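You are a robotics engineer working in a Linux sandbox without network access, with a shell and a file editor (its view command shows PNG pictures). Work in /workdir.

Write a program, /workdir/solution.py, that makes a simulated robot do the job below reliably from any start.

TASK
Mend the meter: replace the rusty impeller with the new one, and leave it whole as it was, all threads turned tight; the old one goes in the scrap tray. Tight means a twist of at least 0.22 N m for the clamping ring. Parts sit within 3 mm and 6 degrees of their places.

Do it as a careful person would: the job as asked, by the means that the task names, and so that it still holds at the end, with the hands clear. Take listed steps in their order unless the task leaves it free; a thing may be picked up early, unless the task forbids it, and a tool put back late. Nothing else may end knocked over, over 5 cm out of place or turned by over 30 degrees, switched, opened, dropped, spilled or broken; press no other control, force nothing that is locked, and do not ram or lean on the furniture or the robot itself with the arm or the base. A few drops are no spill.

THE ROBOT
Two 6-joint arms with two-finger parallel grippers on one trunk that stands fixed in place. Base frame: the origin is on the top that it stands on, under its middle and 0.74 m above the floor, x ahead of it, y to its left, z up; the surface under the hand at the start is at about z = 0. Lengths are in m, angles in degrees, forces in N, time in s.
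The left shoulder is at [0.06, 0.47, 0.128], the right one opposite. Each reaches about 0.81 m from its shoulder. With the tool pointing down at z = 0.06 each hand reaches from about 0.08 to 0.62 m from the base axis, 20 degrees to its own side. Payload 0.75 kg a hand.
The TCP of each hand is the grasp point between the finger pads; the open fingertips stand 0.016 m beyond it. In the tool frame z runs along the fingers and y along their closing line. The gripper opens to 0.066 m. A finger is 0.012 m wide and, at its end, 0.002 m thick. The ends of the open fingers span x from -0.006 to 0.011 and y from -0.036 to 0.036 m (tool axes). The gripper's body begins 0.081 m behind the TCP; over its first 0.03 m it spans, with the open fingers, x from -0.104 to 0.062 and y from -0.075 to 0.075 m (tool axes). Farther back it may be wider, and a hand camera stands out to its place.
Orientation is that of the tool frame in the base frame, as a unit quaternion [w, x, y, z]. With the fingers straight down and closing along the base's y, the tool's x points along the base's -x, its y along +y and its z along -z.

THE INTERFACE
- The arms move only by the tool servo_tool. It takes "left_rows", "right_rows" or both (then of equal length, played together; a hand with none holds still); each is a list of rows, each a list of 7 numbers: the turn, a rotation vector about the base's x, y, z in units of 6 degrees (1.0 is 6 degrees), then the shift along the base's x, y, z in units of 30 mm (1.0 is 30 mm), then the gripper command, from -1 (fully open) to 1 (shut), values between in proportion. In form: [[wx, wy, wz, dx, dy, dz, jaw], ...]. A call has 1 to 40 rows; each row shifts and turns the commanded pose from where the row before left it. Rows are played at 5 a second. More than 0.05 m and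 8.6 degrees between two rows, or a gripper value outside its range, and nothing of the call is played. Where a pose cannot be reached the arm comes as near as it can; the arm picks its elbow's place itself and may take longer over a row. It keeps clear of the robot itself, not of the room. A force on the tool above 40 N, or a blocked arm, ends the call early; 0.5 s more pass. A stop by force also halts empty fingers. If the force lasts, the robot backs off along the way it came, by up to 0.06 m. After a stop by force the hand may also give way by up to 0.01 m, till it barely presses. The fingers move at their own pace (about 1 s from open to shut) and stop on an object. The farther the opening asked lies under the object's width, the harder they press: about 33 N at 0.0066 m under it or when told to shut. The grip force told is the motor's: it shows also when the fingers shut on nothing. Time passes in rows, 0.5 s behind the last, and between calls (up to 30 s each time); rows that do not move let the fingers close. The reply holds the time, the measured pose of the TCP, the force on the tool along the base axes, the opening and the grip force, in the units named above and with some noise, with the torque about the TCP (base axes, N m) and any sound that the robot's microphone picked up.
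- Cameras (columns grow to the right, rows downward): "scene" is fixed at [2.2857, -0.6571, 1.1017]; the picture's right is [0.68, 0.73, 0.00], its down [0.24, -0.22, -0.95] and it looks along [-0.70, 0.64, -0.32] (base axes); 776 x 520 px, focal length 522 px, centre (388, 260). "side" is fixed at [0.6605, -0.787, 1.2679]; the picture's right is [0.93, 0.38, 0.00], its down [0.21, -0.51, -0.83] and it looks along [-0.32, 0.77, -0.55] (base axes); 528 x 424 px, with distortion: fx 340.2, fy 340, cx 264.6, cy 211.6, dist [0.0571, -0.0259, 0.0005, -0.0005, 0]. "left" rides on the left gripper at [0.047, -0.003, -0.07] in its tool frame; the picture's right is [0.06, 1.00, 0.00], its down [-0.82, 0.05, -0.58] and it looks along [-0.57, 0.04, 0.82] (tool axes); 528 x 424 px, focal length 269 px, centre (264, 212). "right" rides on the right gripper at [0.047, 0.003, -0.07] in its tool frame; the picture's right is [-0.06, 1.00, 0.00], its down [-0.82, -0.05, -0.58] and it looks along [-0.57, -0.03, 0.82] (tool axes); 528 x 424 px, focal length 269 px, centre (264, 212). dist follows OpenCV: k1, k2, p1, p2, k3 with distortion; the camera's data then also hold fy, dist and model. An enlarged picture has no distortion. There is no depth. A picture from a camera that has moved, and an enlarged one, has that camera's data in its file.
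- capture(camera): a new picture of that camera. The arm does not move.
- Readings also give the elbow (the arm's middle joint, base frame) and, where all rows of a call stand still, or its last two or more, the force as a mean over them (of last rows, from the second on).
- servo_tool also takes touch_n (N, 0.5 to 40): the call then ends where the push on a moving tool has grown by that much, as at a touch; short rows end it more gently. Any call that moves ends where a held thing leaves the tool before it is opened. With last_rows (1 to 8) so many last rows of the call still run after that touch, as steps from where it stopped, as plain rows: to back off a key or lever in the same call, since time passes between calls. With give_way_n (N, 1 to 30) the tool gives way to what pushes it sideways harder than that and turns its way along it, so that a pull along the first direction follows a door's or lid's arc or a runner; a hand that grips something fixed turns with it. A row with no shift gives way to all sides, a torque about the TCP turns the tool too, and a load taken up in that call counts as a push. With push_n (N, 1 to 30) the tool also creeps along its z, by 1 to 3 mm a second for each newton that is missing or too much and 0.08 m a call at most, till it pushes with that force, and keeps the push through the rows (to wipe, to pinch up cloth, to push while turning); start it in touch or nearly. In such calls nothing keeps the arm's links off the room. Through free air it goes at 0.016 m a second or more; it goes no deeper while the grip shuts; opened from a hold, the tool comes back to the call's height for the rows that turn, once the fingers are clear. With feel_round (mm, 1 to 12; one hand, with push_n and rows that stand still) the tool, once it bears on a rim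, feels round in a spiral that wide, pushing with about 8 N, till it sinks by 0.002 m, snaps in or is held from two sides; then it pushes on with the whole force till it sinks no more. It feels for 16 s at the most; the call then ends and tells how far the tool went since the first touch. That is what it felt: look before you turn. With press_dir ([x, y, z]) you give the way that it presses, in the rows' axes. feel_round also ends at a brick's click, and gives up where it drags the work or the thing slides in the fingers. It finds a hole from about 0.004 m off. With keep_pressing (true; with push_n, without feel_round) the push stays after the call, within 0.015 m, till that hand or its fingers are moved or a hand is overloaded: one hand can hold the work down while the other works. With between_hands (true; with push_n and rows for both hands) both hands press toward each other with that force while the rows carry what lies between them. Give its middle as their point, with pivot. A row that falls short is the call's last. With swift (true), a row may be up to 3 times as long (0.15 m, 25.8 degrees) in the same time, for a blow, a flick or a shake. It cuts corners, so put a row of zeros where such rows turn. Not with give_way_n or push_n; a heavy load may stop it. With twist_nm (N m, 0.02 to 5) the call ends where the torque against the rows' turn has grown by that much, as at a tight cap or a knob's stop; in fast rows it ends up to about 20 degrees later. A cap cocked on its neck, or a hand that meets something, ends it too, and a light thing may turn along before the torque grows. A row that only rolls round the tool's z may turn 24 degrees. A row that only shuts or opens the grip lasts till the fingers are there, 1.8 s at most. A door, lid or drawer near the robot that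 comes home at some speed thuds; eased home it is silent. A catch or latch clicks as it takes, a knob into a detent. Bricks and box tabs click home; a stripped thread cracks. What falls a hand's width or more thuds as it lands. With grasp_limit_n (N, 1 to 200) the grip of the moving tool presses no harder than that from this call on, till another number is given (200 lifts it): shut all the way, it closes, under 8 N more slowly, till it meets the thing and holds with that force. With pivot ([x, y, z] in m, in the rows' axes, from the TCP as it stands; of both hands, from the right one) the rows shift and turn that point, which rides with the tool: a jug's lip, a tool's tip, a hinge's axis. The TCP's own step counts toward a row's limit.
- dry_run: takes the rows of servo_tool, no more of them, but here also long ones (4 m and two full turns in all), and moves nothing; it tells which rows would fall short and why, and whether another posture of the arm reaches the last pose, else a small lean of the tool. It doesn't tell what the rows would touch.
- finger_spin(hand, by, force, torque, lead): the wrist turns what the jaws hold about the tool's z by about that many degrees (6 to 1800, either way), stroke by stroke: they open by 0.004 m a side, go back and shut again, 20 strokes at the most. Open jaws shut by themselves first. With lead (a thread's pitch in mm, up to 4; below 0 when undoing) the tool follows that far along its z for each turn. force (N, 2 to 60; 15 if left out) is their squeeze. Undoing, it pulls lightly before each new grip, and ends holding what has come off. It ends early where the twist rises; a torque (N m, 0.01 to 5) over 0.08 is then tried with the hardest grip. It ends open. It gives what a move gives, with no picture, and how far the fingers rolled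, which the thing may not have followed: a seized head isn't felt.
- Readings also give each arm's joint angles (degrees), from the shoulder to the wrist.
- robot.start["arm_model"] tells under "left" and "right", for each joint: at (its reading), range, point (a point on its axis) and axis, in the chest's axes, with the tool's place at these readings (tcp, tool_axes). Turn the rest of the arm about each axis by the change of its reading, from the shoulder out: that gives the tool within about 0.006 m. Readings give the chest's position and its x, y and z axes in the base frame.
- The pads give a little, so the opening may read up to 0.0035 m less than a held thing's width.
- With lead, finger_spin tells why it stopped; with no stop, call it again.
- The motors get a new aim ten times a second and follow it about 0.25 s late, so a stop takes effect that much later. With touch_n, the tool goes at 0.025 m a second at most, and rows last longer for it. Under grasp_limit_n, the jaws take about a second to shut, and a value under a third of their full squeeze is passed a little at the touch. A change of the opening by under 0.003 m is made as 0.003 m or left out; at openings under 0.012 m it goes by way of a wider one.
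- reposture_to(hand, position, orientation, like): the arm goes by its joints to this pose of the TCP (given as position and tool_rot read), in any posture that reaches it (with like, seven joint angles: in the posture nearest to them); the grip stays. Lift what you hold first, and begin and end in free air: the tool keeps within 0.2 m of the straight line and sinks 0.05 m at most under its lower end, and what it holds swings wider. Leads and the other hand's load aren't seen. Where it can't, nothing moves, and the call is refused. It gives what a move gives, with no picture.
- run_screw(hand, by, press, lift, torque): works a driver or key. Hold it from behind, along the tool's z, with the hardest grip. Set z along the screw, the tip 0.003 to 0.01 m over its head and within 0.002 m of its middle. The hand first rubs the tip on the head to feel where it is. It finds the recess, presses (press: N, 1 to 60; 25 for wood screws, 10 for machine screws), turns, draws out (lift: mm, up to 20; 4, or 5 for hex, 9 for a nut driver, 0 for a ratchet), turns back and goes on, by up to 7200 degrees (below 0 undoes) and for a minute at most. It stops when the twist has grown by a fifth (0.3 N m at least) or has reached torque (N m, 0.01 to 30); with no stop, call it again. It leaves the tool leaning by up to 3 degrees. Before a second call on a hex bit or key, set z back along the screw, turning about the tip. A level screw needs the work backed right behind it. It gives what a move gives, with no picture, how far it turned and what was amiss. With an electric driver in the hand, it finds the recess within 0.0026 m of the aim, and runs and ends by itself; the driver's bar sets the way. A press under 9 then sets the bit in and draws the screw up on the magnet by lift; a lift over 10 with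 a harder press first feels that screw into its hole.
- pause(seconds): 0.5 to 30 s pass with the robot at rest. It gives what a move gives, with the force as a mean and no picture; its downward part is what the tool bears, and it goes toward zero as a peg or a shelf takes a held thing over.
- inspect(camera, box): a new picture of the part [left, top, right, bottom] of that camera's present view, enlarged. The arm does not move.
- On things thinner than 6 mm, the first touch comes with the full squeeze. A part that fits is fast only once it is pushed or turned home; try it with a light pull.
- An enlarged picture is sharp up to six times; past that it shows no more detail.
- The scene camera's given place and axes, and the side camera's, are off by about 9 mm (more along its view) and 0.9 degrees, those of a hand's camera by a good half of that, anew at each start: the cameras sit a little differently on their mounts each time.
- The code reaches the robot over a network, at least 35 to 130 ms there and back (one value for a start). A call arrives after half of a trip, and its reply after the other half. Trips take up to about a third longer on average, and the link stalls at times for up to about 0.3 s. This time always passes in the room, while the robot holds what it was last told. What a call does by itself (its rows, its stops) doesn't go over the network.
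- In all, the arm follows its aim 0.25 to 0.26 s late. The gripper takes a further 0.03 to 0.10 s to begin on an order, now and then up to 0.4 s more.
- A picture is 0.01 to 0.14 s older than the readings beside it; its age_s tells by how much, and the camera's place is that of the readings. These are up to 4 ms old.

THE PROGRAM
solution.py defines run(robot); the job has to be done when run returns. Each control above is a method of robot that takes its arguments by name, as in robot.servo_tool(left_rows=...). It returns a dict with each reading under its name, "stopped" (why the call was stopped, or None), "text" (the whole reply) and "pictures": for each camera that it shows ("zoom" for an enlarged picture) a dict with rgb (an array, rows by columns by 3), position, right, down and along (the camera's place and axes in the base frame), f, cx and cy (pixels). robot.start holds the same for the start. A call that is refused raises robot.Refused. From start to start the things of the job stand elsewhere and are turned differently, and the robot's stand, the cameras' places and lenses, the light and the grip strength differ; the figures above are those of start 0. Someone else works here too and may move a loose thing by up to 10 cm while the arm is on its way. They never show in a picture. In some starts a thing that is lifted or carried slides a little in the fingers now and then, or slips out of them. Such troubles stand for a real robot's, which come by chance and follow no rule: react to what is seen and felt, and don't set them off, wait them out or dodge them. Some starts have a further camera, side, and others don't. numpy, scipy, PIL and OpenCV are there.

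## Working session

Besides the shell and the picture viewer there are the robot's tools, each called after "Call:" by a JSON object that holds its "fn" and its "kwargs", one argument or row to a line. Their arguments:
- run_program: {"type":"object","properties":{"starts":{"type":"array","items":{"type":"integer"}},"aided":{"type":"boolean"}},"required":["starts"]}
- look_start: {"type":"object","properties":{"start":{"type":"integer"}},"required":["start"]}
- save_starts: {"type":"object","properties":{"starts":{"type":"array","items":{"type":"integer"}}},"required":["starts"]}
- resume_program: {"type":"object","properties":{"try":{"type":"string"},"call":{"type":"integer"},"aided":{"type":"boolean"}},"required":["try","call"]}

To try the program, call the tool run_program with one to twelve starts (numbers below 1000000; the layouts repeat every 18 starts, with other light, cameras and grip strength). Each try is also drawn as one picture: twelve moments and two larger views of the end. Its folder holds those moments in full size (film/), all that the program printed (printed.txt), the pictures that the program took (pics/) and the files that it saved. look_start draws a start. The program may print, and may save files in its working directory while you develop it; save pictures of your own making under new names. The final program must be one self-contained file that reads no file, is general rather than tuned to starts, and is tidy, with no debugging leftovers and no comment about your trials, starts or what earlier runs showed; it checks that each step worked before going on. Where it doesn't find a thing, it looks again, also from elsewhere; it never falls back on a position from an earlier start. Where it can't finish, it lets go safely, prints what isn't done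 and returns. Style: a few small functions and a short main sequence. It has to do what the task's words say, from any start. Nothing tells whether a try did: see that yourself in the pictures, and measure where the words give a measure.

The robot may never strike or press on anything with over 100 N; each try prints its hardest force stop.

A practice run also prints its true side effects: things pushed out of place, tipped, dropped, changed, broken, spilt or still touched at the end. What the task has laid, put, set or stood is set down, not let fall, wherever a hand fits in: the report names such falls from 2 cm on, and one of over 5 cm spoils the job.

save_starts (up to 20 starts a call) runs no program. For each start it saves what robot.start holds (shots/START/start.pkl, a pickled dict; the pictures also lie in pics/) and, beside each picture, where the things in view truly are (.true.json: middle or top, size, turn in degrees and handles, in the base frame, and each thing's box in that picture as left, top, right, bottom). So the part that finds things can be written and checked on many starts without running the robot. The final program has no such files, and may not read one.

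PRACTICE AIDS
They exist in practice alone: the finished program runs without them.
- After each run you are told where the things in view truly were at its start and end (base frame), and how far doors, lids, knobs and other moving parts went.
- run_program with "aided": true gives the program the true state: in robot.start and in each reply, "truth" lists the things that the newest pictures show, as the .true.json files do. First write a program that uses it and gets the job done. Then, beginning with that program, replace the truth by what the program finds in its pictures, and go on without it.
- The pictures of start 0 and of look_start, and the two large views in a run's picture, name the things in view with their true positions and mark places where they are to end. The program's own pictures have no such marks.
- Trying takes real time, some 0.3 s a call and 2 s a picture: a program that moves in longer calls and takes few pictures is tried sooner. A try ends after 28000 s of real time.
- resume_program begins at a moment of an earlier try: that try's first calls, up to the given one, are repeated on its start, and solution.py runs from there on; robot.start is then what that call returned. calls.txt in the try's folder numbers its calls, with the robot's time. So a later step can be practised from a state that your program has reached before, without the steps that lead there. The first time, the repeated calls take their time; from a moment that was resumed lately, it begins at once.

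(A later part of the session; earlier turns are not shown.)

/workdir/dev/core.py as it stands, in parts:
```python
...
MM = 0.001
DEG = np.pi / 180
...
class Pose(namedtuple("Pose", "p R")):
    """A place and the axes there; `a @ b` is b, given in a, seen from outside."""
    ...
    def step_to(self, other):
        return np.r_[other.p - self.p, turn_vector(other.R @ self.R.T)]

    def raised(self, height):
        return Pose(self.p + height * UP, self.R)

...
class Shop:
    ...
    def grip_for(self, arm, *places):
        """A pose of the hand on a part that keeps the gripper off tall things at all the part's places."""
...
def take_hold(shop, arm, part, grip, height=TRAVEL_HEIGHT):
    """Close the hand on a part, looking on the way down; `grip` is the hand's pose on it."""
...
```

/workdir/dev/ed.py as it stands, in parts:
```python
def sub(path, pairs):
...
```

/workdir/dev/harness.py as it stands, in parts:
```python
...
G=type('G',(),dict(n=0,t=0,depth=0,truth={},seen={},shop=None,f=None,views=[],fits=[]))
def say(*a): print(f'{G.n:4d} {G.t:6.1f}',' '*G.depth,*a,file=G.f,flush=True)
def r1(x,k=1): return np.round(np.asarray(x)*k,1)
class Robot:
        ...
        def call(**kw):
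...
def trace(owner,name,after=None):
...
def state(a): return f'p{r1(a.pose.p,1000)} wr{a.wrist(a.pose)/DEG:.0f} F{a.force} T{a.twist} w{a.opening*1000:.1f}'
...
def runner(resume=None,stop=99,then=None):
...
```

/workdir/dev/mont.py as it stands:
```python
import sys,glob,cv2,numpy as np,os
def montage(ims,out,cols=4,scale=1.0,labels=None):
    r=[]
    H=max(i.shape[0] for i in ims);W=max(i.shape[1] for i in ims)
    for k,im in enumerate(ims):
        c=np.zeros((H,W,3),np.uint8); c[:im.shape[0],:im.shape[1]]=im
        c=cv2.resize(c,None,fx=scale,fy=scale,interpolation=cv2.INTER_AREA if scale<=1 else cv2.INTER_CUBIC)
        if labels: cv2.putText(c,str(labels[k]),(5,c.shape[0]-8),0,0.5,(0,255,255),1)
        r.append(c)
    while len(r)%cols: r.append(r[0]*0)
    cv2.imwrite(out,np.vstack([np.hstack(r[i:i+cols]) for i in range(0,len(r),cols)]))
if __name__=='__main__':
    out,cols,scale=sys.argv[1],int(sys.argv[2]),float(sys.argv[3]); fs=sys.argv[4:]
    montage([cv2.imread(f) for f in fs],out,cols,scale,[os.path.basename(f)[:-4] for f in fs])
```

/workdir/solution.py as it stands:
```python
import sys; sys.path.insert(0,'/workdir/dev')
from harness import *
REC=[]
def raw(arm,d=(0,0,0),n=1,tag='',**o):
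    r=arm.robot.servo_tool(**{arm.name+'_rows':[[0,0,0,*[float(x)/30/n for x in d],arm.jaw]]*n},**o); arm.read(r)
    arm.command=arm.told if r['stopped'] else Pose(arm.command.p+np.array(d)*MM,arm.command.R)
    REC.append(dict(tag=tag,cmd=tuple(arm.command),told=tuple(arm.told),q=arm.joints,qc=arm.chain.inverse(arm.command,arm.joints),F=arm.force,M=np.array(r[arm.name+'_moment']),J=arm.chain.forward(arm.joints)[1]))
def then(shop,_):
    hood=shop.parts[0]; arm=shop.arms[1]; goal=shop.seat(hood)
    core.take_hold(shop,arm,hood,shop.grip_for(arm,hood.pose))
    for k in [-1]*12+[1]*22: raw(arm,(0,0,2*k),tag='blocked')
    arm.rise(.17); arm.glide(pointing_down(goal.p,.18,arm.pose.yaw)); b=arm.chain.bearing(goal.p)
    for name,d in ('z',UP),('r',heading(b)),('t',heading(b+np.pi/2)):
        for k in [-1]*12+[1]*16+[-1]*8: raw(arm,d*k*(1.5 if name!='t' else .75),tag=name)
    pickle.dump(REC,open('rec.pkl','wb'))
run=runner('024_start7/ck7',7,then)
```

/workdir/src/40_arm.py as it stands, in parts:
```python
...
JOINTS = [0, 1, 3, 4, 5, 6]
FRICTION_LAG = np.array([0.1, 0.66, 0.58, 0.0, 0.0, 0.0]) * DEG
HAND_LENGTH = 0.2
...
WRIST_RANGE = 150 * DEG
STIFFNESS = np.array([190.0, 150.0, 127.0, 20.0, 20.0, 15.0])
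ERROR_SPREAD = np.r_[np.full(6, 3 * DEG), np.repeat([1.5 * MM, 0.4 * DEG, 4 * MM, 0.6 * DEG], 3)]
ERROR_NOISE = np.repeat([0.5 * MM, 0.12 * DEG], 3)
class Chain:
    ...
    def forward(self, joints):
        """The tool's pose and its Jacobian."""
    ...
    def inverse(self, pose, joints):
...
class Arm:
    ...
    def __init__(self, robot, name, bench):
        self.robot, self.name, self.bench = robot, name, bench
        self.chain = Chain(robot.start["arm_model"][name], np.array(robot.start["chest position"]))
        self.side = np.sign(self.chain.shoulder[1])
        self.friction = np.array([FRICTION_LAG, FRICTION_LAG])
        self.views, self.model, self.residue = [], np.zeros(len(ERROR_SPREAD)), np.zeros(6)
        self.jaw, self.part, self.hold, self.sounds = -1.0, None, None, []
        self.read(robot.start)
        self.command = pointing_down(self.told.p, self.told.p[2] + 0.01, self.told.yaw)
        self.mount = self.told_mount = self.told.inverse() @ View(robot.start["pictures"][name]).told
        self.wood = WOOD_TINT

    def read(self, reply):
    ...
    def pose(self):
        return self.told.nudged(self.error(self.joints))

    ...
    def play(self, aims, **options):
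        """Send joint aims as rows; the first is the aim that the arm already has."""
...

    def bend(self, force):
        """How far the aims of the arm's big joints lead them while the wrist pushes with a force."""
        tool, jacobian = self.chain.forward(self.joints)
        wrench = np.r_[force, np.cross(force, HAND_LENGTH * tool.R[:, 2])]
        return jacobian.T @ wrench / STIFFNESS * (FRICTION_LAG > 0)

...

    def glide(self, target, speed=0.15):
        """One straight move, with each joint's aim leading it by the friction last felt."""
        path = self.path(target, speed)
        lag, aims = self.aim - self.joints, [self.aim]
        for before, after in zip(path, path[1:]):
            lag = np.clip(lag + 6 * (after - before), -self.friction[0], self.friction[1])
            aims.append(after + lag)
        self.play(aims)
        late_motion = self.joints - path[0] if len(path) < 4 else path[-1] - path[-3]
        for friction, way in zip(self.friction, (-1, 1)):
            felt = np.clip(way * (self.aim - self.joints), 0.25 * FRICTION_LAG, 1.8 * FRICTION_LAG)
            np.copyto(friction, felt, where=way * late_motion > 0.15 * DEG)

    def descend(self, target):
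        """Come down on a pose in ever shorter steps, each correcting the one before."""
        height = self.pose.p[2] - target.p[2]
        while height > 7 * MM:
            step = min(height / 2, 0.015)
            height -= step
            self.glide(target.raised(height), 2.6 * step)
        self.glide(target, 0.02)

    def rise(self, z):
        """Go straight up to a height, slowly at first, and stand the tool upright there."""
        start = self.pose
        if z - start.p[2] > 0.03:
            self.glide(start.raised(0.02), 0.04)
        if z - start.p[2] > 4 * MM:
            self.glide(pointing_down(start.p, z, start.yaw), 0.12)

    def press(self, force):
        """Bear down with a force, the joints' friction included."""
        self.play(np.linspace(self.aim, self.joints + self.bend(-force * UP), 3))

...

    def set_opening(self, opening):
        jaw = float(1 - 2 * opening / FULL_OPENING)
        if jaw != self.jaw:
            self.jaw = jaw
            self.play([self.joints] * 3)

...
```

```bash
cd /workdir; cat src/60_handling.py src/70_main.py; cat dev/harness.py dev/build.py
```

```text
# -------------------------------------------------------- picking and placing

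TRAVEL_HEIGHT = 0.15
HEADROOM = 0.028
TRAY_FLOOR = 4 * MM


def take_hold(shop, arm, part, grip, height=TRAVEL_HEIGHT):
    """Close the hand on a part, looking on the way down; `grip` is the hand's pose on it."""
    arm.set_opening(part.opening)
    heights = [0.035, 0] if shop.in_meter(part) else [0.06, 0.03, 0]
    shop.travel(arm, (part.pose @ grip).raised(heights[0]), height)
    for height in heights[1:]:
        view = arm.look()
        if not shop.in_meter(part):
            sight(view, part)
        elif part.colour == "white" and not part.vaned and part.dial is None:
            part.dial = read_dial(view, part.pose)
        arm.descend((part.pose @ grip).raised(height))
    if norm(arm.pose.p - part.pose.p) > 5 * MM:
        raise Mishap(f"the fingers do not get down round the {part.name}")
    arm.set_opening(0)
    if not arm.holds(part):
        raise Mishap(f"the fingers missed the {part.name}")
    hold = arm.pose.inverse() @ part.pose
    arm.part, arm.hold = part, Pose(hold.p * [1, 0, 1], hold.R)


def sight(view, part):
    """Correct the pose of a part that stands free."""
    before, pose = part.pose, fit_part(view, part, part.pose, (14, 14, 0))
    if pose is None:
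        raise Mishap(f"the {part.name} is not where it was")
    part.pose = pose
    if abs(wrap(pose.yaw - before.yaw)) > 20 * DEG:
        raise Mishap(f"the {part.name} has been turned")


def check_hold(arm):
    """Look where the hand is and how the part now sits in it; return the view."""
    view, part = arm.look(), arm.part
    if not arm.holds(part):
        raise Mishap(f"the {part.name} slipped out")
    tool = view.pose @ arm.mount.inverse()
    square = pointing_down(arm.hold.p * [1, 0, 1], arm.hold.p[2], 0)
    pose = fit_part(view, part, tool @ square, (8, 1.5, 8), (0, 12))
    if pose and (square.inverse() @ tool.inverse() @ pose).tilt < 4 * DEG:
        pose = fit_part(view, part, tool @ square, (8, 1.5, 8))
    if pose:
        spin = (square.inverse() @ arm.hold).yaw if part.dial is None else 0
        arm.hold = tool.inverse() @ pose @ upright((0, 0), yaw=spin)
    return view


def shows_under(arm, view, goal, mask):
    """Whether the mask covers the place where the held part is to stand, as far as it shows."""
    part, held = arm.part, (arm.pose @ arm.hold).inverse()
    radius = max(part.drums[0, 0], 0.02) + 0.01
    points = np.vstack([circle(share * radius, goal.p[2] - part.grip) for share in (0.3, 0.65, 1)]) + goal.p * [1, 1, 0]
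    seen = part.shows(held.place(points), held.place(view.pose.p)) & (view.sample(view.clear, points[None])[0] > 0)
    return seen.sum() < 10 or view.sample(mask.astype(np.float32), points[None])[0][seen].mean() > 0.7


def lower(shop, arm, goal):
    """Carry the held part to a pose and bear on it lightly there."""
    part = arm.part
    carry = part.entry + HEADROOM
    into_meter = apart(goal.p, shop.bench.pose.p) < 0.01
    into_tray = in_box(goal.p, shop.tray, TRAY_SIZE)
    shop.travel(arm, (goal @ arm.hold.inverse()).raised(carry - goal.p[2]), carry)
    view = check_hold(arm)
    if into_tray and not shows_under(arm, view, goal, coloured(view, "red")):
        shop.tray = None
        raise Mishap("the scrap tray is not where it was")
    if not into_meter and not into_tray and not shows_under(arm, view, goal, view.wood):
        shop.blocked.append(goal.p)
        raise Mishap(f"the place for the {part.name} is taken")
    if into_meter:
        arm.descend((goal @ arm.hold.inverse()).raised(part.entry + 6 * MM - goal.p[2]))
    else:
        arm.glide((goal @ arm.hold.inverse()).raised(0.035), 0.1)
    check_hold(arm)
    arm.descend(goal @ arm.hold.inverse())
    arm.glide((goal @ arm.hold.inverse()).raised(-5 * MM), 0.02)
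    part.pose = arm.pose @ arm.hold
    if part.pose.p[2] - goal.p[2] > (3 if into_meter else 8) * MM:
        raise Mishap(f"the {part.name} does not go down")


def let_go(arm, height=0.035):
    arm.set_opening(arm.part.opening)
    arm.part = None
    arm.rise(arm.pose.p[2] + height)


def confirm(shop, arm, part, goal):
    """See that a part which has been let go stands upright, and in the meter just at its seat."""
    pose = fit_part(arm.look(), part, upright(part.pose.p, goal.p[2], part.pose.yaw), (8, 8, 4), (6, 6))
    if pose is None or pose.tilt > 6 * DEG:
        raise Mishap(f"the {part.name} does not stand upright")
    part.pose = upright(pose.p, goal.p[2], pose.yaw)
    if shop.in_meter(part) and norm(pose.p - goal.p) > 3.5 * MM:
        raise Mishap(f"the {part.name} is not in its seat")


# ----------------------------------------------------- the ring and the hood

THREAD_TURNS = 3
THREAD_DEPTH = 5 * MM
TIGHT_TWIST = 0.4


def regrip(shop, arm, ring, turns, wrist):
    """Grip the ring, undone by so many turns, with the wrist rolled to a given angle."""
    if arm.part:
        let_go(arm)
    ring.pose = shop.seat(ring).raised(THREAD_DEPTH * np.clip(turns / THREAD_TURNS, 0, 1))
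    yaw = arm.chain.bearing(ring.pose.p) + wrist - ring.pose.yaw
    take_hold(shop, arm, ring, pointing_down((0, 0), 0, yaw), max(arm.pose.p[2], 0.11))


def unscrew(shop, arm, ring):
    """Turn the ring till it comes away with a light pull."""
    shop.travel(arm, pointing_down(ring.pose.p, 0.13, arm.chain.bearing(ring.pose.p) - WRIST_RANGE), TRAVEL_HEIGHT)
    for stroke in range(8):
        turns = stroke * WRIST_RANGE / np.pi
        regrip(shop, arm, ring, turns, -WRIST_RANGE)
        arm.roll(2 * WRIST_RANGE)
        if turns > THREAD_TURNS - 1:
            start = arm.pose
            arm.glide(start.raised(0.016), 0.03)
            if arm.pose.p[2] - start.p[2] > 7 * MM:
                return
    raise Trouble("the ring does not come off")


def screw_on(shop, arm, ring):
    """Run the held ring down its thread, and turn it on in small steps till it is tight."""
    turns, loose = 0, []
    for _ in range(7):
        start = arm.wrist(arm.pose)
        arm.roll(-WRIST_RANGE - start, 5 * DEG, twist_nm=0.15)
        if arm.stopped:
            while arm.twist < np.median(loose or 0.15) + TIGHT_TWIST and arm.wrist(arm.pose) > -WRIST_RANGE - 15 * DEG:
                arm.roll(-1.5 * DEG)
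        turns += (start - arm.wrist(arm.pose)) / (2 * np.pi)
        if arm.twist >= np.median(loose or 0.15) + TIGHT_TWIST:
            if turns < THREAD_TURNS - 0.75:
                raise Mishap("the ring jams on its thread")
            return
        if not arm.stopped:
            loose.append(arm.twist)
        regrip(shop, arm, ring, THREAD_TURNS - turns, WRIST_RANGE)
    raise Mishap("the ring does not catch its thread")


def snap_on(arm):
    """Press the held hood down ever harder till it snaps home."""
    for force in range(12, 37, 4):
        if any("snap" in sound for sound in arm.sounds):
            return
        arm.press(force)
    if not any("snap" in sound for sound in arm.sounds):
        raise Mishap("the hood does not snap home")


# -------------------------------------------------------------------- the job

def pick(shop, arm, part, goal):
    shop.make_way(arm)
    if part.name == "ring" and shop.in_meter(part):
        unscrew(shop, arm, part)
    else:
        take_hold(shop, arm, part, shop.grip_for(arm, part.pose, goal))
    arm.rise(part.entry + HEADROOM)
    if arm.pose.p[2] < part.entry + 5 * MM:
        raise Mishap(f"the {part.name} sticks")


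def put(shop, arm, part, goal):
    """Set the held part down at a goal, and make it fast if that is its seat."""
    into_meter = apart(goal.p, shop.bench.pose.p) < 0.01
    arm.sounds.clear()
    if part.name == "ring":
        wrist = WRIST_RANGE if into_meter else 0
        hand = pointing_down(goal.p, 0, arm.chain.bearing(goal.p) + wrist)
        lower(shop, arm, upright(goal.p, goal.p[2] + THREAD_DEPTH * into_meter, (hand @ arm.hold).yaw))
    else:
        lower(shop, arm, goal)
    if into_meter and part.name == "ring":
        screw_on(shop, arm, part)
    if into_meter and part.name == "hood":
        snap_on(arm)
    let_go(arm, 0.045)
    confirm(shop, arm, part, goal)


def recover(shop, arm, part):
    """After a mishap, get clear with the part still in hand, or find it again."""
    if arm.part and arm.holds(part):
        arm.rise(part.entry + HEADROOM)
    else:
        arm.part = None
        arm.set_opening(max(part.opening, arm.opening))
        arm.rise(TRAVEL_HEIGHT)
    views = []
    if shop.tray is None or arm.part is None:
        views = shop.sweep(arm, shop.roomy(arm.pose.p), 0.2)
    if shop.tray is None:
        shop.tray = next(filter(None, map(find_tray, shop.outlooks(views))), None)
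        if shop.tray is None:
            raise Trouble("the scrap tray is nowhere to be seen")
    if arm.part is None:
        if any(fit_part(view, part, shop.seat(part), (4, 4, 8), (8, 8)) for view in views):
            part.pose = shop.seat(part)
        else:
            shop.choose_sighting(part, views)


def bring(shop, part, choose_goal):
    """Move a part to its goal, by way of the bench where no one arm reaches both ends."""
    for _ in range(6):
        goal = choose_goal()
        high = [upright(pose.p, part.entry + HEADROOM) for pose in (part.pose, goal)]
        arm = next((arm for arm in shop.arms if arm.part), None) or shop.arm_for(*high) or shop.arm_for(high[0])
        if arm is None:
            raise Trouble(f"the {part.name} is out of reach")
        direct = arm.chain.overreach(high[1].p) < 0
        if not direct:
            goal = shop.free_spot(part, shop.arms)
        try:
            if arm.part is None:
                pick(shop, arm, part, goal)
            put(shop, arm, part, goal)
            if direct:
                return
        except Mishap as mishap:
            print("Trying again:", mishap)
            recover(shop, arm, part)
    raise Trouble(f"the {part.name} could not be moved")


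def lay_aside(shop, part):
    bring(shop, part, lambda: shop.free_spot(part, [shop.arm_for(shop.seat(part))]))


def scrap(shop, part):
    bring(shop, part, lambda: upright(shop.tray.p, TRAY_FLOOR + part.grip, part.pose.yaw))


def refit(shop, part):
    bring(shop, part, lambda: upright(shop.bench.pose.p, part.seat, part.pose.yaw) if part.vaned else shop.seat(part))


def give_up(shop):
    """Set down whatever is held, so that the hands can go clear."""
    for arm in shop.arms:
        if arm.part and arm.holds(arm.part):
            lower(shop, arm, shop.free_spot(arm.part, [arm]))
            let_go(arm)


def plan(shop):
    *cover, rusty, new = shop.parts
    steps = [(lay_aside, part) for part in cover] + [(scrap, rusty)]
    return steps + [(refit, part) for part in [new] + cover[::-1]]


def run(robot):
    shop = Shop(robot)
    steps = plan(shop)
    try:
        survey(shop)
        while steps:
            action, part = steps[0]
            action(shop, part)
            steps.pop(0)
        print("The meter is mended.")
    except (Trouble, robot.Refused) as trouble:
        print(f"Stopped: {trouble}. Not done:", ", ".join(f"{action.__name__} {part.name}" for action, part in steps))
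        give_up(shop)
    shop.make_way()
"""dev wrapper: logs calls, fits and truth; checkpoints"""
import sys; sys.path.insert(0,'/workdir/dev')
import core, pickle, time, os, traceback, shutil, copy
from core import *
np.set_printoptions(precision=4, suppress=True, linewidth=220)
U=np.repeat([1000,57.3],3)
NAMES={'meter hood':'hood','meter register':'register','clamping ring':'ring','sealing plate':'plate','new impeller':'new impeller','rusty impeller':'rusty impeller','scrap tray':'tray'}
HEIGHT={'hood':.054,'register':.026,'ring':.016,'plate':.028,'new impeller':.05,'rusty impeller':.05}
G=type('G',(),dict(n=0,t=0,depth=0,truth={},seen={},shop=None,f=None,views=[],fits=[]))
def say(*a): print(f'{G.n:4d} {G.t:6.1f}',' '*G.depth,*a,file=G.f,flush=True)
def r1(x,k=1): return np.round(np.asarray(x)*k,1)
class Robot:
    def __init__(s,robot): s.robot=robot; s.start=robot.start; s.Refused=robot.Refused
    def __getattr__(s,n):
        def call(**kw):
            r=getattr(s.robot,n)(**kw); G.n+=1; G.t=r.get('time_s',G.t); G.reply=r
            if r.get('stopped') or r.get('heard'): say('!!',r.get('stopped'),'| heard',r.get('heard'))
            if n=='capture':
                G.truth={NAMES[t['name']]:t for t in r.get('truth') or [] if t['name'] in NAMES}
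                for k,t in G.truth.items():
                    o=G.seen.get(k)
                    if k in('tray','new impeller') and o and norm(np.subtract(o['centre'],t['centre']))>.004 and t['foot_top_z'][0]<.003 and o['foot_top_z'][0]<.003: say('** MOVED',k,o['centre'],t['centre'],o['yaw'],t['yaw'])
                    if t['tilt']>12 and (not o or abs(o['tilt']-t['tilt'])>5): say('** TILTED',k,t['centre'],t['tilt'])
                    G.seen[k]=t
            return r
        return call
def brief(x):
    if isinstance(x,Part): return x.name
    if isinstance(x,Arm): return x.name
    if isinstance(x,Pose): return f'({r1(x.p,1000)} y{x.yaw/DEG:.0f} t{x.tilt/DEG:.1f})'
    if isinstance(x,float): return f'{x:.4g}'
    return ''
def trace(owner,name,after=None):
    f=getattr(owner,name)
    def g(*a,**k):
        if not after: say(name,*[b for b in map(brief,a) if b])
        G.depth+=1
        try: r=f(*a,**k)
        except Trouble as e:
            if not getattr(e,'told',0): e.told=1; say('XX',type(e).__name__,e)
            raise
        finally: G.depth-=1
        if after: after(r,*a,**k)
        return r
    g.__name__=name; setattr(owner,name,g)
def state(a): return f'p{r1(a.pose.p,1000)} wr{a.wrist(a.pose)/DEG:.0f} F{a.force} T{a.twist} w{a.opening*1000:.1f}'
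def a_glide(r,a,t,*x,**k): say('  glide',a.name[0],'miss',r1(t.step_to(a.pose)*U),state(a))
def a_state(n): return lambda r,a,*x,**k: say(' ',n,a.name[0],*[brief(float(v)) for v in x],state(a))
def a_fit(r,view,part,guess,*x,**k):
    t=G.truth.get(part.name); e=''
    if t and r: e=f"err {r1(r.place([0,0,HEIGHT[part.name]/2-part.grip])-t['centre'],1000)} tilt {r.tilt/DEG:.1f}/{t['tilt']} yaw {r.yaw/DEG:.0f}/{t['yaw']}"
    elif t: e=f"TRUE {t['centre']} tilt {t['tilt']}"
    say('FIT' if r else 'NOFIT',part.name,'pic',view.n,np.round(getattr(part,'likeness',0),2),'step',r1(guess.step_to(r)*U) if r else brief(guess),e)
    G.fits.append(dict(n=view.n,part=part.name,guess=tuple(guess),args=x,result=r and tuple(r),truth=t))
def a_picture(v,a): v.n=G.n; v.before=v.pose; G.views.append(dict(n=G.n,arm=a.name,f=v.f,centre=v.centre,view=v,truth=G.truth,opening=a.opening,part=a.part and a.part.name))
def a_look(v,a): say('  look',v.n,r1(v.before.step_to(v.pose)*U),'' if a.views and a.views[-1].n==v.n else 'UNLOCATED')
def a_survey(r,shop):
    T=G.seen; say('survey',brief(shop.bench.pose),T.get('hood',{}).get('centre'),'tray',brief(shop.tray),T.get('tray',{}).get('centre'),'new',brief(shop.parts[-1].pose),T.get('new impeller',{}).get('centre'))
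def checkpoint(shop,k):
    arms=shop.arms; robots=[a.robot for a in arms]
    for a in arms:
        a.robot=None
        for v in a.views: v.rgb=v.light=v.tint=v.wood=v.clear=None
    pickle.dump((G.n,k,shop),open(f'ck{k}.pkl','wb'))
    for a,r in zip(arms,robots): a.robot=r
    say('CKPT',k,G.n)
def install():
    for n in 'lay_aside scrap refit pick put recover take_hold lower let_go unscrew screw_on snap_on give_up calibrate measure_meter confirm'.split()+EXTRA:
        if hasattr(core,n): trace(core,n)
    for n in 'sweep make_way choose_sighting'.split():
        if hasattr(Shop,n): trace(Shop,n)
    trace(Arm,'glide',a_glide); trace(Arm,'picture',a_picture); trace(Arm,'look',a_look); trace(core,'fit_part',a_fit); trace(core,'survey',a_survey)
    for n in('press','roll','set_opening'): trace(Arm,n,a_state(n))
    core.print=lambda *a:(print(*a),say('PRINT',*a))
EXTRA=[]
def dump():
    arms={a.name:a for a in G.shop.arms} if G.shop else {}
    for d in G.views:
        v=d.pop('view'); d['pose']=tuple(v.pose); a=arms[d['arm']]; d['mount']=tuple(a.mount); d['wood']=a.wood
    pickle.dump(dict(views=G.views,fits=G.fits,meter=G.shop and G.shop.bench.pose and tuple(G.shop.bench.pose)),open('views.pkl','wb'))
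def runner(resume=None,stop=99,then=None):
    def run(robot):
        G.f=open('log.txt','w'); shutil.copy('/workdir/dev/core.py','core_used.txt'); install(); robot=Robot(robot); k0=0
        realShop,realplan,realsurvey=core.Shop,core.plan,core.survey
        if resume:
            G.n,k0,shop=pickle.load(open('/workdir/runs/'+resume+'.pkl','rb'))
            for a in shop.arms: a.robot=robot
            core.survey=lambda shop:None
        else: shop=Shop(robot)
        G.shop=shop; core.Shop=lambda robot:shop
        def plan(shop):
            core.Shop=realShop
            def wrap_(k,action):
                def g(shop,part): checkpoint(shop,k); action(shop,part)
                g.__name__=action.__name__; return g
            steps=[(wrap_(k,a),p) for k,(a,p) in enumerate(realplan(shop))][k0:stop]
            return steps+([(then,shop.parts[0])] if then else [])
        core.plan=plan; t0=time.process_time()
        try: core.run(robot)
        except Exception: say(traceback.format_exc()); raise
        finally: say('END cpu %.0f rss %d'%(time.process_time()-t0,__import__('resource').getrusage(0).ru_maxrss>>10)); dump()
    return run
import glob,sys
src=''.join(open(f).read() for f in sorted(glob.glob('/workdir/src/*.py')))
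open('/workdir/dev/core.py','w').write(src.rstrip()+'\n')
if 'sol' in sys.argv: open('/workdir/solution.py','w').write(src.rstrip()+'\n')
```

```bash
cd /workdir; cat dev/ed.py dev/data.py dev/plot.py; cat solution.py; ls runs; du -sh runs; df -h . | tail -1; sed -n '/CKPT 6/,/CKPT 7/p' runs/024_start7/log.txt | cut -c1-190
```

```text
def sub(path, pairs):
    path='/workdir/src/'+path; s=open(path).read()
    for a,b in pairs:
        if isinstance(a,tuple):
            i=s.index(a[0]); j=s.index(a[1],i) if a[1] else len(s); s=s[:i]+b+s[j:]
        else:
            assert s.count(a)==1,(path,a,s.count(a)); s=s.replace(a,b)
    open(path,'w').write(s)
import sys; sys.path.insert(0,'/workdir/dev')
from core import *
import pickle, time, glob, json, os
from mont import montage
np.set_printoptions(precision=4, suppress=True, linewidth=200)
U=np.repeat([1000,57.3],3)
HEIGHT={'hood':.054,'register':.026,'ring':.016,'plate':.028,'new impeller':.05,'rusty impeller':.05}
PARTS={p.name:p for p in make_parts()}
class Run:
    def __init__(s,run):
        s.dir=f'/workdir/runs/{run}'; s.name=run; s.d=pickle.load(open(s.dir+'/views.pkl','rb')); s.views={v['n']:v for v in s.d['views']}; s.fits=s.d['fits']
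        s.files=sorted([f for f in glob.glob(s.dir+'/pics/*.png') if not os.path.basename(f).startswith('000')],key=lambda f:int(os.path.basename(f).split('_')[0]))
        s.file=dict(zip(list(s.views)[::-1],s.files[::-1]))
    def view(s,n):
        d=s.views[n]; rgb=cv2.imread(s.file[n])[...,::-1].copy()
        v=View(dict(rgb=rgb,f=d['f'],cx=d['centre'][0]+.5,cy=d['centre'][1]+.5,right=[1,0,0],down=[0,1,0],along=[0,0,1],position=[0,0,0]),Pose(*d['pose']))
        m=Pose(*d['mount']); balance(v,d['wood']); v.clear=1-finger_shadow(v,m,d['opening']); v.tool=v.pose@m.inverse(); v.things=d['truth']; v.n=n; v.d=d
        return v
def true_pose(p,t): return upright(t['centre'],t['centre'][2]-HEIGHT[p.name]/2+p.grip,t['yaw']*DEG)
def draw(v,p,pose,r=None,size=300,dots=True):
    c=v.pixels(pose.place([0,0,-p.grip/2])); r=r or 1.5*v.f*.034/norm(pose.p-v.pose.p); k=size/2/r
    im=cv2.warpAffine(v.rgb[...,::-1]*(.6+.4*v.clear[...,None]),np.array([[k,0,size/2-k*c[0]],[0,k,size/2-k*c[1]]]),(size,size),flags=cv2.INTER_CUBIC).clip(0,255).astype(np.uint8)
    P=p.edges[:,0]; P=P[p.shows(P,pose.inverse().place(v.pose.p))]
    for q in (v.pixels(pose.place(P))-c)*k+size/2 if dots else []: cv2.circle(im,(int(q[0]*16),int(q[1]*16)),14,(0,255,0),-1,cv2.LINE_AA,4)
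    return im
import numpy as np, cv2
def plot(series,title='',size=(400,300)):
    W,H=size; im=np.full((H,W,3),255,np.uint8); X=np.concatenate([s[0] for s in series]); Y=np.concatenate([s[1] for s in series])
    x0,x1,y0,y1=X.min(),X.max()+1e-9,Y.min(),Y.max()+1e-9
    for k,(x,y) in enumerate(series):
        P=np.c_[30+(np.array(x)-x0)/(x1-x0)*(W-40),H-20-(np.array(y)-y0)/(y1-y0)*(H-45)].astype(np.int32); c=[(200,0,0),(0,0,200),(0,150,0),(0,0,0)][k%4]
        cv2.polylines(im,[P],False,c,1,cv2.LINE_AA)
        for i,p in enumerate(P): cv2.circle(im,tuple(p),4 if i==0 else 2,c,-1)
    cv2.putText(im,f'{title} x[{x0:.2f},{x1:.2f}] y[{y0:.2f},{y1:.2f}]',(4,14),0,.42,(0,0,0),1); return im
import sys; sys.path.insert(0,'/workdir/dev')
from harness import *
REC=[]
def raw(arm,d=(0,0,0),n=1,tag='',**o):
    r=arm.robot.servo_tool(**{arm.name+'_rows':[[0,0,0,*[float(x)/30/n for x in d],arm.jaw]]*n},**o); arm.read(r)
    arm.command=arm.told if r['stopped'] else Pose(arm.command.p+np.array(d)*MM,arm.command.R)
    REC.append(dict(tag=tag,cmd=tuple(arm.command),told=tuple(arm.told),q=arm.joints,qc=arm.chain.inverse(arm.command,arm.joints),F=arm.force,M=np.array(r[arm.name+'_moment']),J=arm.chain.forward(arm.joints)[1]))
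def then(shop,_):
    hood=shop.parts[0]; arm=shop.arms[1]; goal=shop.seat(hood)
    core.take_hold(shop,arm,hood,shop.grip_for(arm,hood.pose))
    for k in [-1]*12+[1]*22: raw(arm,(0,0,2*k),tag='blocked')
    arm.rise(.17); arm.glide(pointing_down(goal.p,.18,arm.pose.yaw)); b=arm.chain.bearing(goal.p)
    for name,d in ('z',UP),('r',heading(b)),('t',heading(b+np.pi/2)):
        for k in [-1]*12+[1]*16+[-1]*8: raw(arm,d*k*(1.5 if name!='t' else .75),tag=name)
    pickle.dump(REC,open('rec.pkl','wb'))
run=runner('024_start7/ck7',7,then)
002_start0
003_start0
004_start0
005_start1
005_start4
005_start7
006_start0
007_start0
008_start0
009_start0
010_start0
011_start0
012_start0
013_start0
014_start0
015_start0
015_start1
015_start4
016_start0
016_start1
016_start4
016_start7
017_start0
018_start0
019_start0
019_start10
019_start11
019_start13
019_start14
019_start16
019_start17
019_start2
019_start5
019_start6
019_start8
019_start9
020_start1
020_start10
020_start12
020_start13
020_start15
020_start17
020_start2
020_start5
020_start7
021_start0
022_start0
023_start0
023_start5
024_start1
024_start2
024_start3
024_start4
024_start6
024_start7
024_start8
024_start9
025_start7
026_start7
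3.7G	runs
/dev/vda        252G   11G   71G  13% /
 264  397.9  CKPT 6 264
 264  397.9  refit plate
 264  397.9   pick right plate ([247.8  -3.3  88. ] y90 t0.0)
 264  397.9    make_way right
 264  397.9    take_hold right plate ([0. 0. 0.] y-15 t0.0)
 265  399.9       set_opening r 0.044 p[247.4  -4.  123.8] wr7 F[ 1.1  4.8 -3. ] T-0.04 w44.5
 266  400.9       glide r miss [-0.   0.4 -1.7  0.1  0.1 -0.1] p[247.4  -3.6 148.3] wr7 F[ 0.   0.5 -5.2] T0.06 w44.5
 267  403.4       glide r miss [ 0.4 -2.8  3.9  0.4 -0.3  0.3] p[ 129.1 -188.8  153.9] wr-1 F[1.9 6.2 1.5] T0.1 w44.5
 268  404.6       glide r miss [-0.5 -1.3  0.4 -0.1  0.1  0.3] p[ 128.2 -187.3   92.4] wr-1 F[0.6 0.9 3.7] T-0.01 w44.5
 269  404.6       look 269 [ 1.6  0.5  0.5 -0.   0.2  0.1] 
 269  404.6     FIT plate pic 269 [0.61 1.  ] step [ 0.3 -0.2  0.   0.   0.   0. ] err [ 3.  -1.3 -0. ] tilt 0.0/0 yaw 90/90.0
 270  406.5       glide r miss [ 0.3  0.2 -1.1 -0.4  0.4 -0.2] p[ 129.3 -186.1   76.7] wr-2 F[ 0.  -0.8  2.3] T0.11 w44.5
 271  407.5       glide r miss [-0.1  0.6  0.4  0.3  0.2 -0.3] p[ 128.9 -185.7   70.3] wr-2 F[0.2 0.3 3.1] T0.07 w44.5
 272  408.8       glide r miss [-0.1 -0.8  0.1  0.   0.  -0.1] p[ 128.9 -187.1   66.1] wr-2 F[-0.2 -0.6  2.4] T-0.05 w44.5
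 273  409.8       glide r miss [ 0.   0.2 -0.   0.3  0.1 -0. ] p[ 129.  -186.1   62. ] wr-1 F[-0.2  0.9  3.7] T0.0 w44.5
 274  409.8       look 274 [-0.6  0.5  0.2 -0.1 -0.2 -0.1] 
 274  409.8     FIT plate pic 274 [0.6 1. ] step [-0.1  0.3  0.   0.   0.   0. ] err [ 2.9 -1.  -0. ] tilt 0.0/0 yaw 90/90.0
 275  411.8       glide r miss [-0.1  1.1  0.7  0.2 -0.1 -0.1] p[ 128.8 -184.9   47.9] wr-2 F[0.9 0.7 2.7] T-0.07 w44.5
 276  413.0       glide r miss [-0.4 -0.4 -0.5  0.1 -0.1 -0.1] p[ 128.5 -186.4   39.1] wr-2 F[-0.5  0.5  3.6] T-0.13 w44.5
 277  414.0       glide r miss [-0.5  0.  -0.2  0.3 -0.2  0.1] p[ 128.5 -186.    35.6] wr-1 F[-0.9  1.7  4.1] T-0.12 w44.5
 278  414.9       glide r miss [-0.5  0.1  0.2  0.3 -0.1  0.1] p[ 128.4 -185.9   32.2] wr-1 F[-0.9  1.2  3.4] T-0.15 w44.5
 279  416.3       set_opening r 0 p[ 128.5 -186.4   31.1] wr-1 F[-1.7  1.2  5.3] T-0.03 w21.5
 280  417.5      glide r miss [ 1.   5.   3.9  0.5 -0.2 -0.1] p[ 129.5 -181.4   55. ] wr-1 F[ 0.3  0.5 -4.9] T0.08 w21.5
 281  418.9      glide r miss [-0.8 -0.9 -1.1  0.1  0.   0.3] p[ 127.7 -187.3  136.9] wr-1 F[-0.9  0.6 -3.7] T-0.09 w21.5
 281  418.9   put right plate ([247.8  -3.3  88. ] y90 t0.0)
 281  418.9    lower right ([247.8  -3.3  88. ] y90 t0.0)
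 282  421.2       glide r miss [-2.4 -0.1 -3.7 -0.1  0.  -0.2] p[245.3  -3.9 134.3] wr7 F[ -5.  -10.8  -1.8] T-0.14 w21.5
 283  422.0       glide r miss [ 0.3  0.7  1.9 -0.2  0.1 -0.2] p[248.  -3. 139.] wr7 F[-3.3 -5.8 -3.5] T-0.09 w21.5
 284  422.0       look 284 [ 0.2 -0.5 -0.2 -0.   0.1 -0. ] 
 284  422.0     FIT plate pic 284 [0.58 1.  ] step [ 0.5  0.5 -0.4  1.2 -0.3  0. ] err [ 3.3 -3.  -1.8] tilt 1.3/0 yaw 75/90.0
 284  422.0     FIT plate pic 284 [0.57 1.  ] step [ 0.8  1.2 -1.2  0.   0.   0. ] err [ 3.5 -2.7 -2.7] tilt 0.1/0 yaw 75/90.0
 285  424.1       glide r miss [ 0.2 -0.8 -3.5 -0.2  0.2  0.2] p[247.1  -5.7 124. ] wr7 F[ 4.7 13.7  0.8] T-0.08 w21.5
 286  424.9       glide r miss [ 0.6 -0.3  1.2 -0.1 -0.   0.2] p[247.5  -5.2 123.2] wr7 F[2.1 2.1 3.7] T0.07 w21.5
 287  425.9       glide r miss [ 0.7 -0.3  2.2 -0.  -0.  -0.1] p[247.6  -5.3 118.6] wr7 F[1.5 1.7 3.4] T0.11 w21.5
 288  425.9       look 288 [-0.6  0.2  0.1 -0.  -0.1  0. ] 
 288  425.9     FIT plate pic 288 [0.57 1.  ] step [ 0.4 -0.3  0.2  0.3 -0.1  0. ] err [ 3.3 -2.3 -1.7] tilt 0.3/0 yaw 75/90.0
 288  425.9     FIT plate pic 288 [0.57 1.  ] step [ 0.4 -0.3  0.2  0.   0.   0. ] err [ 3.3 -2.4 -1.7] tilt 0.1/0 yaw 75/90.0
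 289  428.0       glide r miss [ 0.2 -0.   3.5  0.3 -0.2 -0. ] p[247.1  -4.8 107.2] wr7 F[2.1 1.9 2.5] T0.01 w21.5
 290  429.3       glide r miss [-0.1  0.1  2.1  0.7 -0.3 -0.1] p[246.9  -4.6  98. ] wr7 F[-0.8  0.7  3.1] T0.07 w21.5
 291  430.5       glide r miss [ 0.3  1.   2.   0.4 -0.3 -0.1] p[247.3  -3.7  94. ] wr7 F[-3.8 -9.  -0.1] T-0.07 w21.5
 292  431.5       glide r miss [-0.2  0.8 -0.6 -0.1  0.2 -0.1] p[246.8  -3.9  87.6] wr7 F[-1.9 -3.4  1.8] T-0.09 w21.5
 293  432.5       glide r miss [-0.2  0.7  3.1  0.2 -0.  -0.1] p[246.8  -4.   86.3] wr7 F[2.1 7.3 8.9] T-0.12 w21.5
 293  432.5    let_go right 0.045
 294  434.2       set_opening r 0.044 p[247.3  -4.   86.3] wr7 F[1.6 3.  0.9] T0.01 w44.5
 295  435.4       glide r miss [  0.2  -3.5 -11.3  -1.3   0.7  -0. ] p[247.5  -7.5  95. ] wr7 F[-3.6 -4.2 -3.8] T-0.11 w44.5
 296  436.5       glide r miss [ 0.7 -0.8 -7.1 -0.8  0.5 -0. ] p[248.   -4.8 124.2] wr7 F[ 2.2  1.3 -4.9] T0.05 w44.5
 296  436.5    confirm right plate ([247.8  -3.3  88. ] y90 t0.0)
 297  436.5       look 297 [ 0.3 -0.1 -0.1 -0.   0.  -0. ] 
 297  436.5     FIT plate pic 297 [0.74 1.  ] step [-0.2 -0.9  2.6 -0.2 -1.7 -0. ] err [ 3.  -3.5  2.6] tilt 1.7/2 yaw 90/90.0
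 297  436.5  CKPT 7 297
```

```bash
cd /workdir; cp -r src src_v1; cat > /tmp/e.py <<'EOF'
import sys; sys.path.insert(0,'/workdir/dev')
from ed import sub
sub('40_arm.py',[
("FRICTION_LAG = np.array([0.1, 0.66, 0.58, 0.0, 0.0, 0.0]) * DEG","FRICTION_LAG = np.array([0.27, 0.68, 0.48, 0.0, 0.0, 0.0]) * DEG"),
("STIFFNESS = np.array([190.0, 150.0, 127.0, 20.0, 20.0, 15.0])\n",""),
("        self.friction = np.array([FRICTION_LAG, FRICTION_LAG])\n","        self.lag = np.zeros(6)\n"),
(("    def bend(self, force):","    def descend(self, target):"),'''    def glide(self, target, speed=0.15):
        """One straight move, with each joint's aim leading it by as much as its friction takes."""
        path = self.path(target, speed)
        aims = [path[0] + self.lag]
        for before, after in zip(path, path[1:]):
            self.lag = np.clip(self.lag + 10 * (after - before), -FRICTION_LAG, FRICTION_LAG)
            aims.append(after + self.lag)
        self.play(aims)

'''),
(("    def press(self, force):","    def set_opening("),'''    def push(self, force, **options):
        """Creep down till the tool bears with a force; the push ends with the call."""
        self.read(self.robot.servo_tool(**{self.name + "_rows": [[0] * 6 + [self.jaw]]}, push_n=force, **options))
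        self.command, self.lag = self.told, np.zeros(6)

    def roll(self, angle, step=8 * DEG, **options):
        """Turn the wrist alone; above zero is anticlockwise from above."""
        count = int(np.ceil(abs(angle) / step))
        sense = np.sign(self.chain.forward(self.joints)[1][5, 5])
        self.play(np.linspace(self.joints, self.joints + sense * angle * np.eye(6)[5], count + 1), **options)

'''),
])
EOF
python3 /tmp/e.py; python3 dev/build.py
python3 - <<'EOF'
import re
p='/workdir/dev/harness.py'; s=open(p).read()
s=s.replace("for n in('press','roll','set_opening')","for n in('push','roll','set_opening')")
s=s.replace("            for a in shop.arms: a.robot=robot\n","            for a in shop.arms: a.robot=robot; a.lag=getattr(a,'lag',np.zeros(6))\n")
s=s.replace("def a_glide(r,a,t,*x,**k): say('  glide',a.name[0],'miss',r1(t.step_to(a.pose)*U),state(a))",
"""def a_glide(r,a,t,*x,**k):
    say('  glide',a.name[0],'miss',r1(t.step_to(a.pose)*U),state(a))
    G.glides.append(dict(n=G.n,arm=a.name,q=a.joints,want=G.path[-1],q0=G.path[0],lag=a.lag,lag0=G.lag0,rows=len(G.path)-1,F=a.force,lead=a.chain.inverse(a.command,a.joints)-a.joints))
def a_path(r,a,*x): G.path=r; G.lag0=a.lag""")
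s=s.replace("views=[],fits=[]","views=[],fits=[],glides=[]").replace("fits=G.fits,","fits=G.fits,glides=G.glides,")
s=s.replace("trace(Arm,'glide',a_glide);","trace(Arm,'glide',a_glide); trace(Arm,'path',a_path);")
open(p,'w').write(s)
EOF
cat > solution.py <<'EOF'
import sys; sys.path.insert(0,'/workdir/dev')
from harness import *
def raw(arm,d=(0,0,0),n=1,tag='',**o):
    r=arm.robot.servo_tool(**{arm.name+'_rows':[[0,0,0,*[float(x)/30/n for x in d],arm.jaw]]*n},**o); arm.read(r)
    arm.command=arm.told if r['stopped'] else Pose(arm.command.p+np.array(d)*MM,arm.command.R)
    say('raw',d,o,state(arm))
def then(shop,_):
    hood=shop.parts[0]; arm=shop.arms[1]
    core.take_hold(shop,arm,hood,shop.grip_for(arm,hood.pose))
    for f in 5,25:
        arm.glide(arm.pose.raised(.02)); arm.descend(arm.pose.raised(-.014))
        arm.push(f); say(G.reply['text'][:900])
        raw(arm,n=3)
        for k in range(8): raw(arm,(0,0,2))
    arm.glide(arm.pose.raised(.02)); arm.descend(arm.pose.raised(-.014))
    for k in range(10): raw(arm,(0,0,-2))
    arm.push(1); raw(arm,n=3)
    arm.set_opening(.066)
    for k in range(8): raw(arm,(0,0,2))
    arm.part=None; arm.rise(.15)
run=runner('024_start7/ck7',7,then)
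EOF
```

```text
(no output)
```

Call:
{"fn": "resume_program", "kwargs": {
  "try": "024_start7",
  "call": 297,
  "aided": true
}}

```text
start 7: the program ran to its end; ended at 508 s after 71 calls; force stops 0; side effects: none; picture: runs/027_start7/film.png
truly, at the start (base frame, m): new impeller middle [0.141, -0.071, 0.025], turned 142.0 degrees; meter register middle [0.245, 0.0, 0.087], turned 90.0 degrees; meter hood middle [0.245, 0.0, 0.077], turned 90.0 degrees; scrap top [0.02, 0.14, 0.004], turned 90.0 degrees; scrap tray middle [0.02, 0.14, 0.015], turned 90.0 degrees
truly, at the end (base frame, m): sealing plate middle [0.245, 0.0, 0.07], turned 90.0 degrees; meter register middle [0.247, -0.193, 0.013], turned 92.0 degrees; clamping ring middle [0.363, -0.177, 0.008], turned 31.0 degrees; meter hood middle [0.38, -0.066, 0.027], turned 90.0 degrees; rusty impeller middle [0.011, 0.139, 0.029], turned 90.0 degrees; scrap top [0.02, 0.14, 0.004], turned 90.0 degrees
The meter is mended.
```

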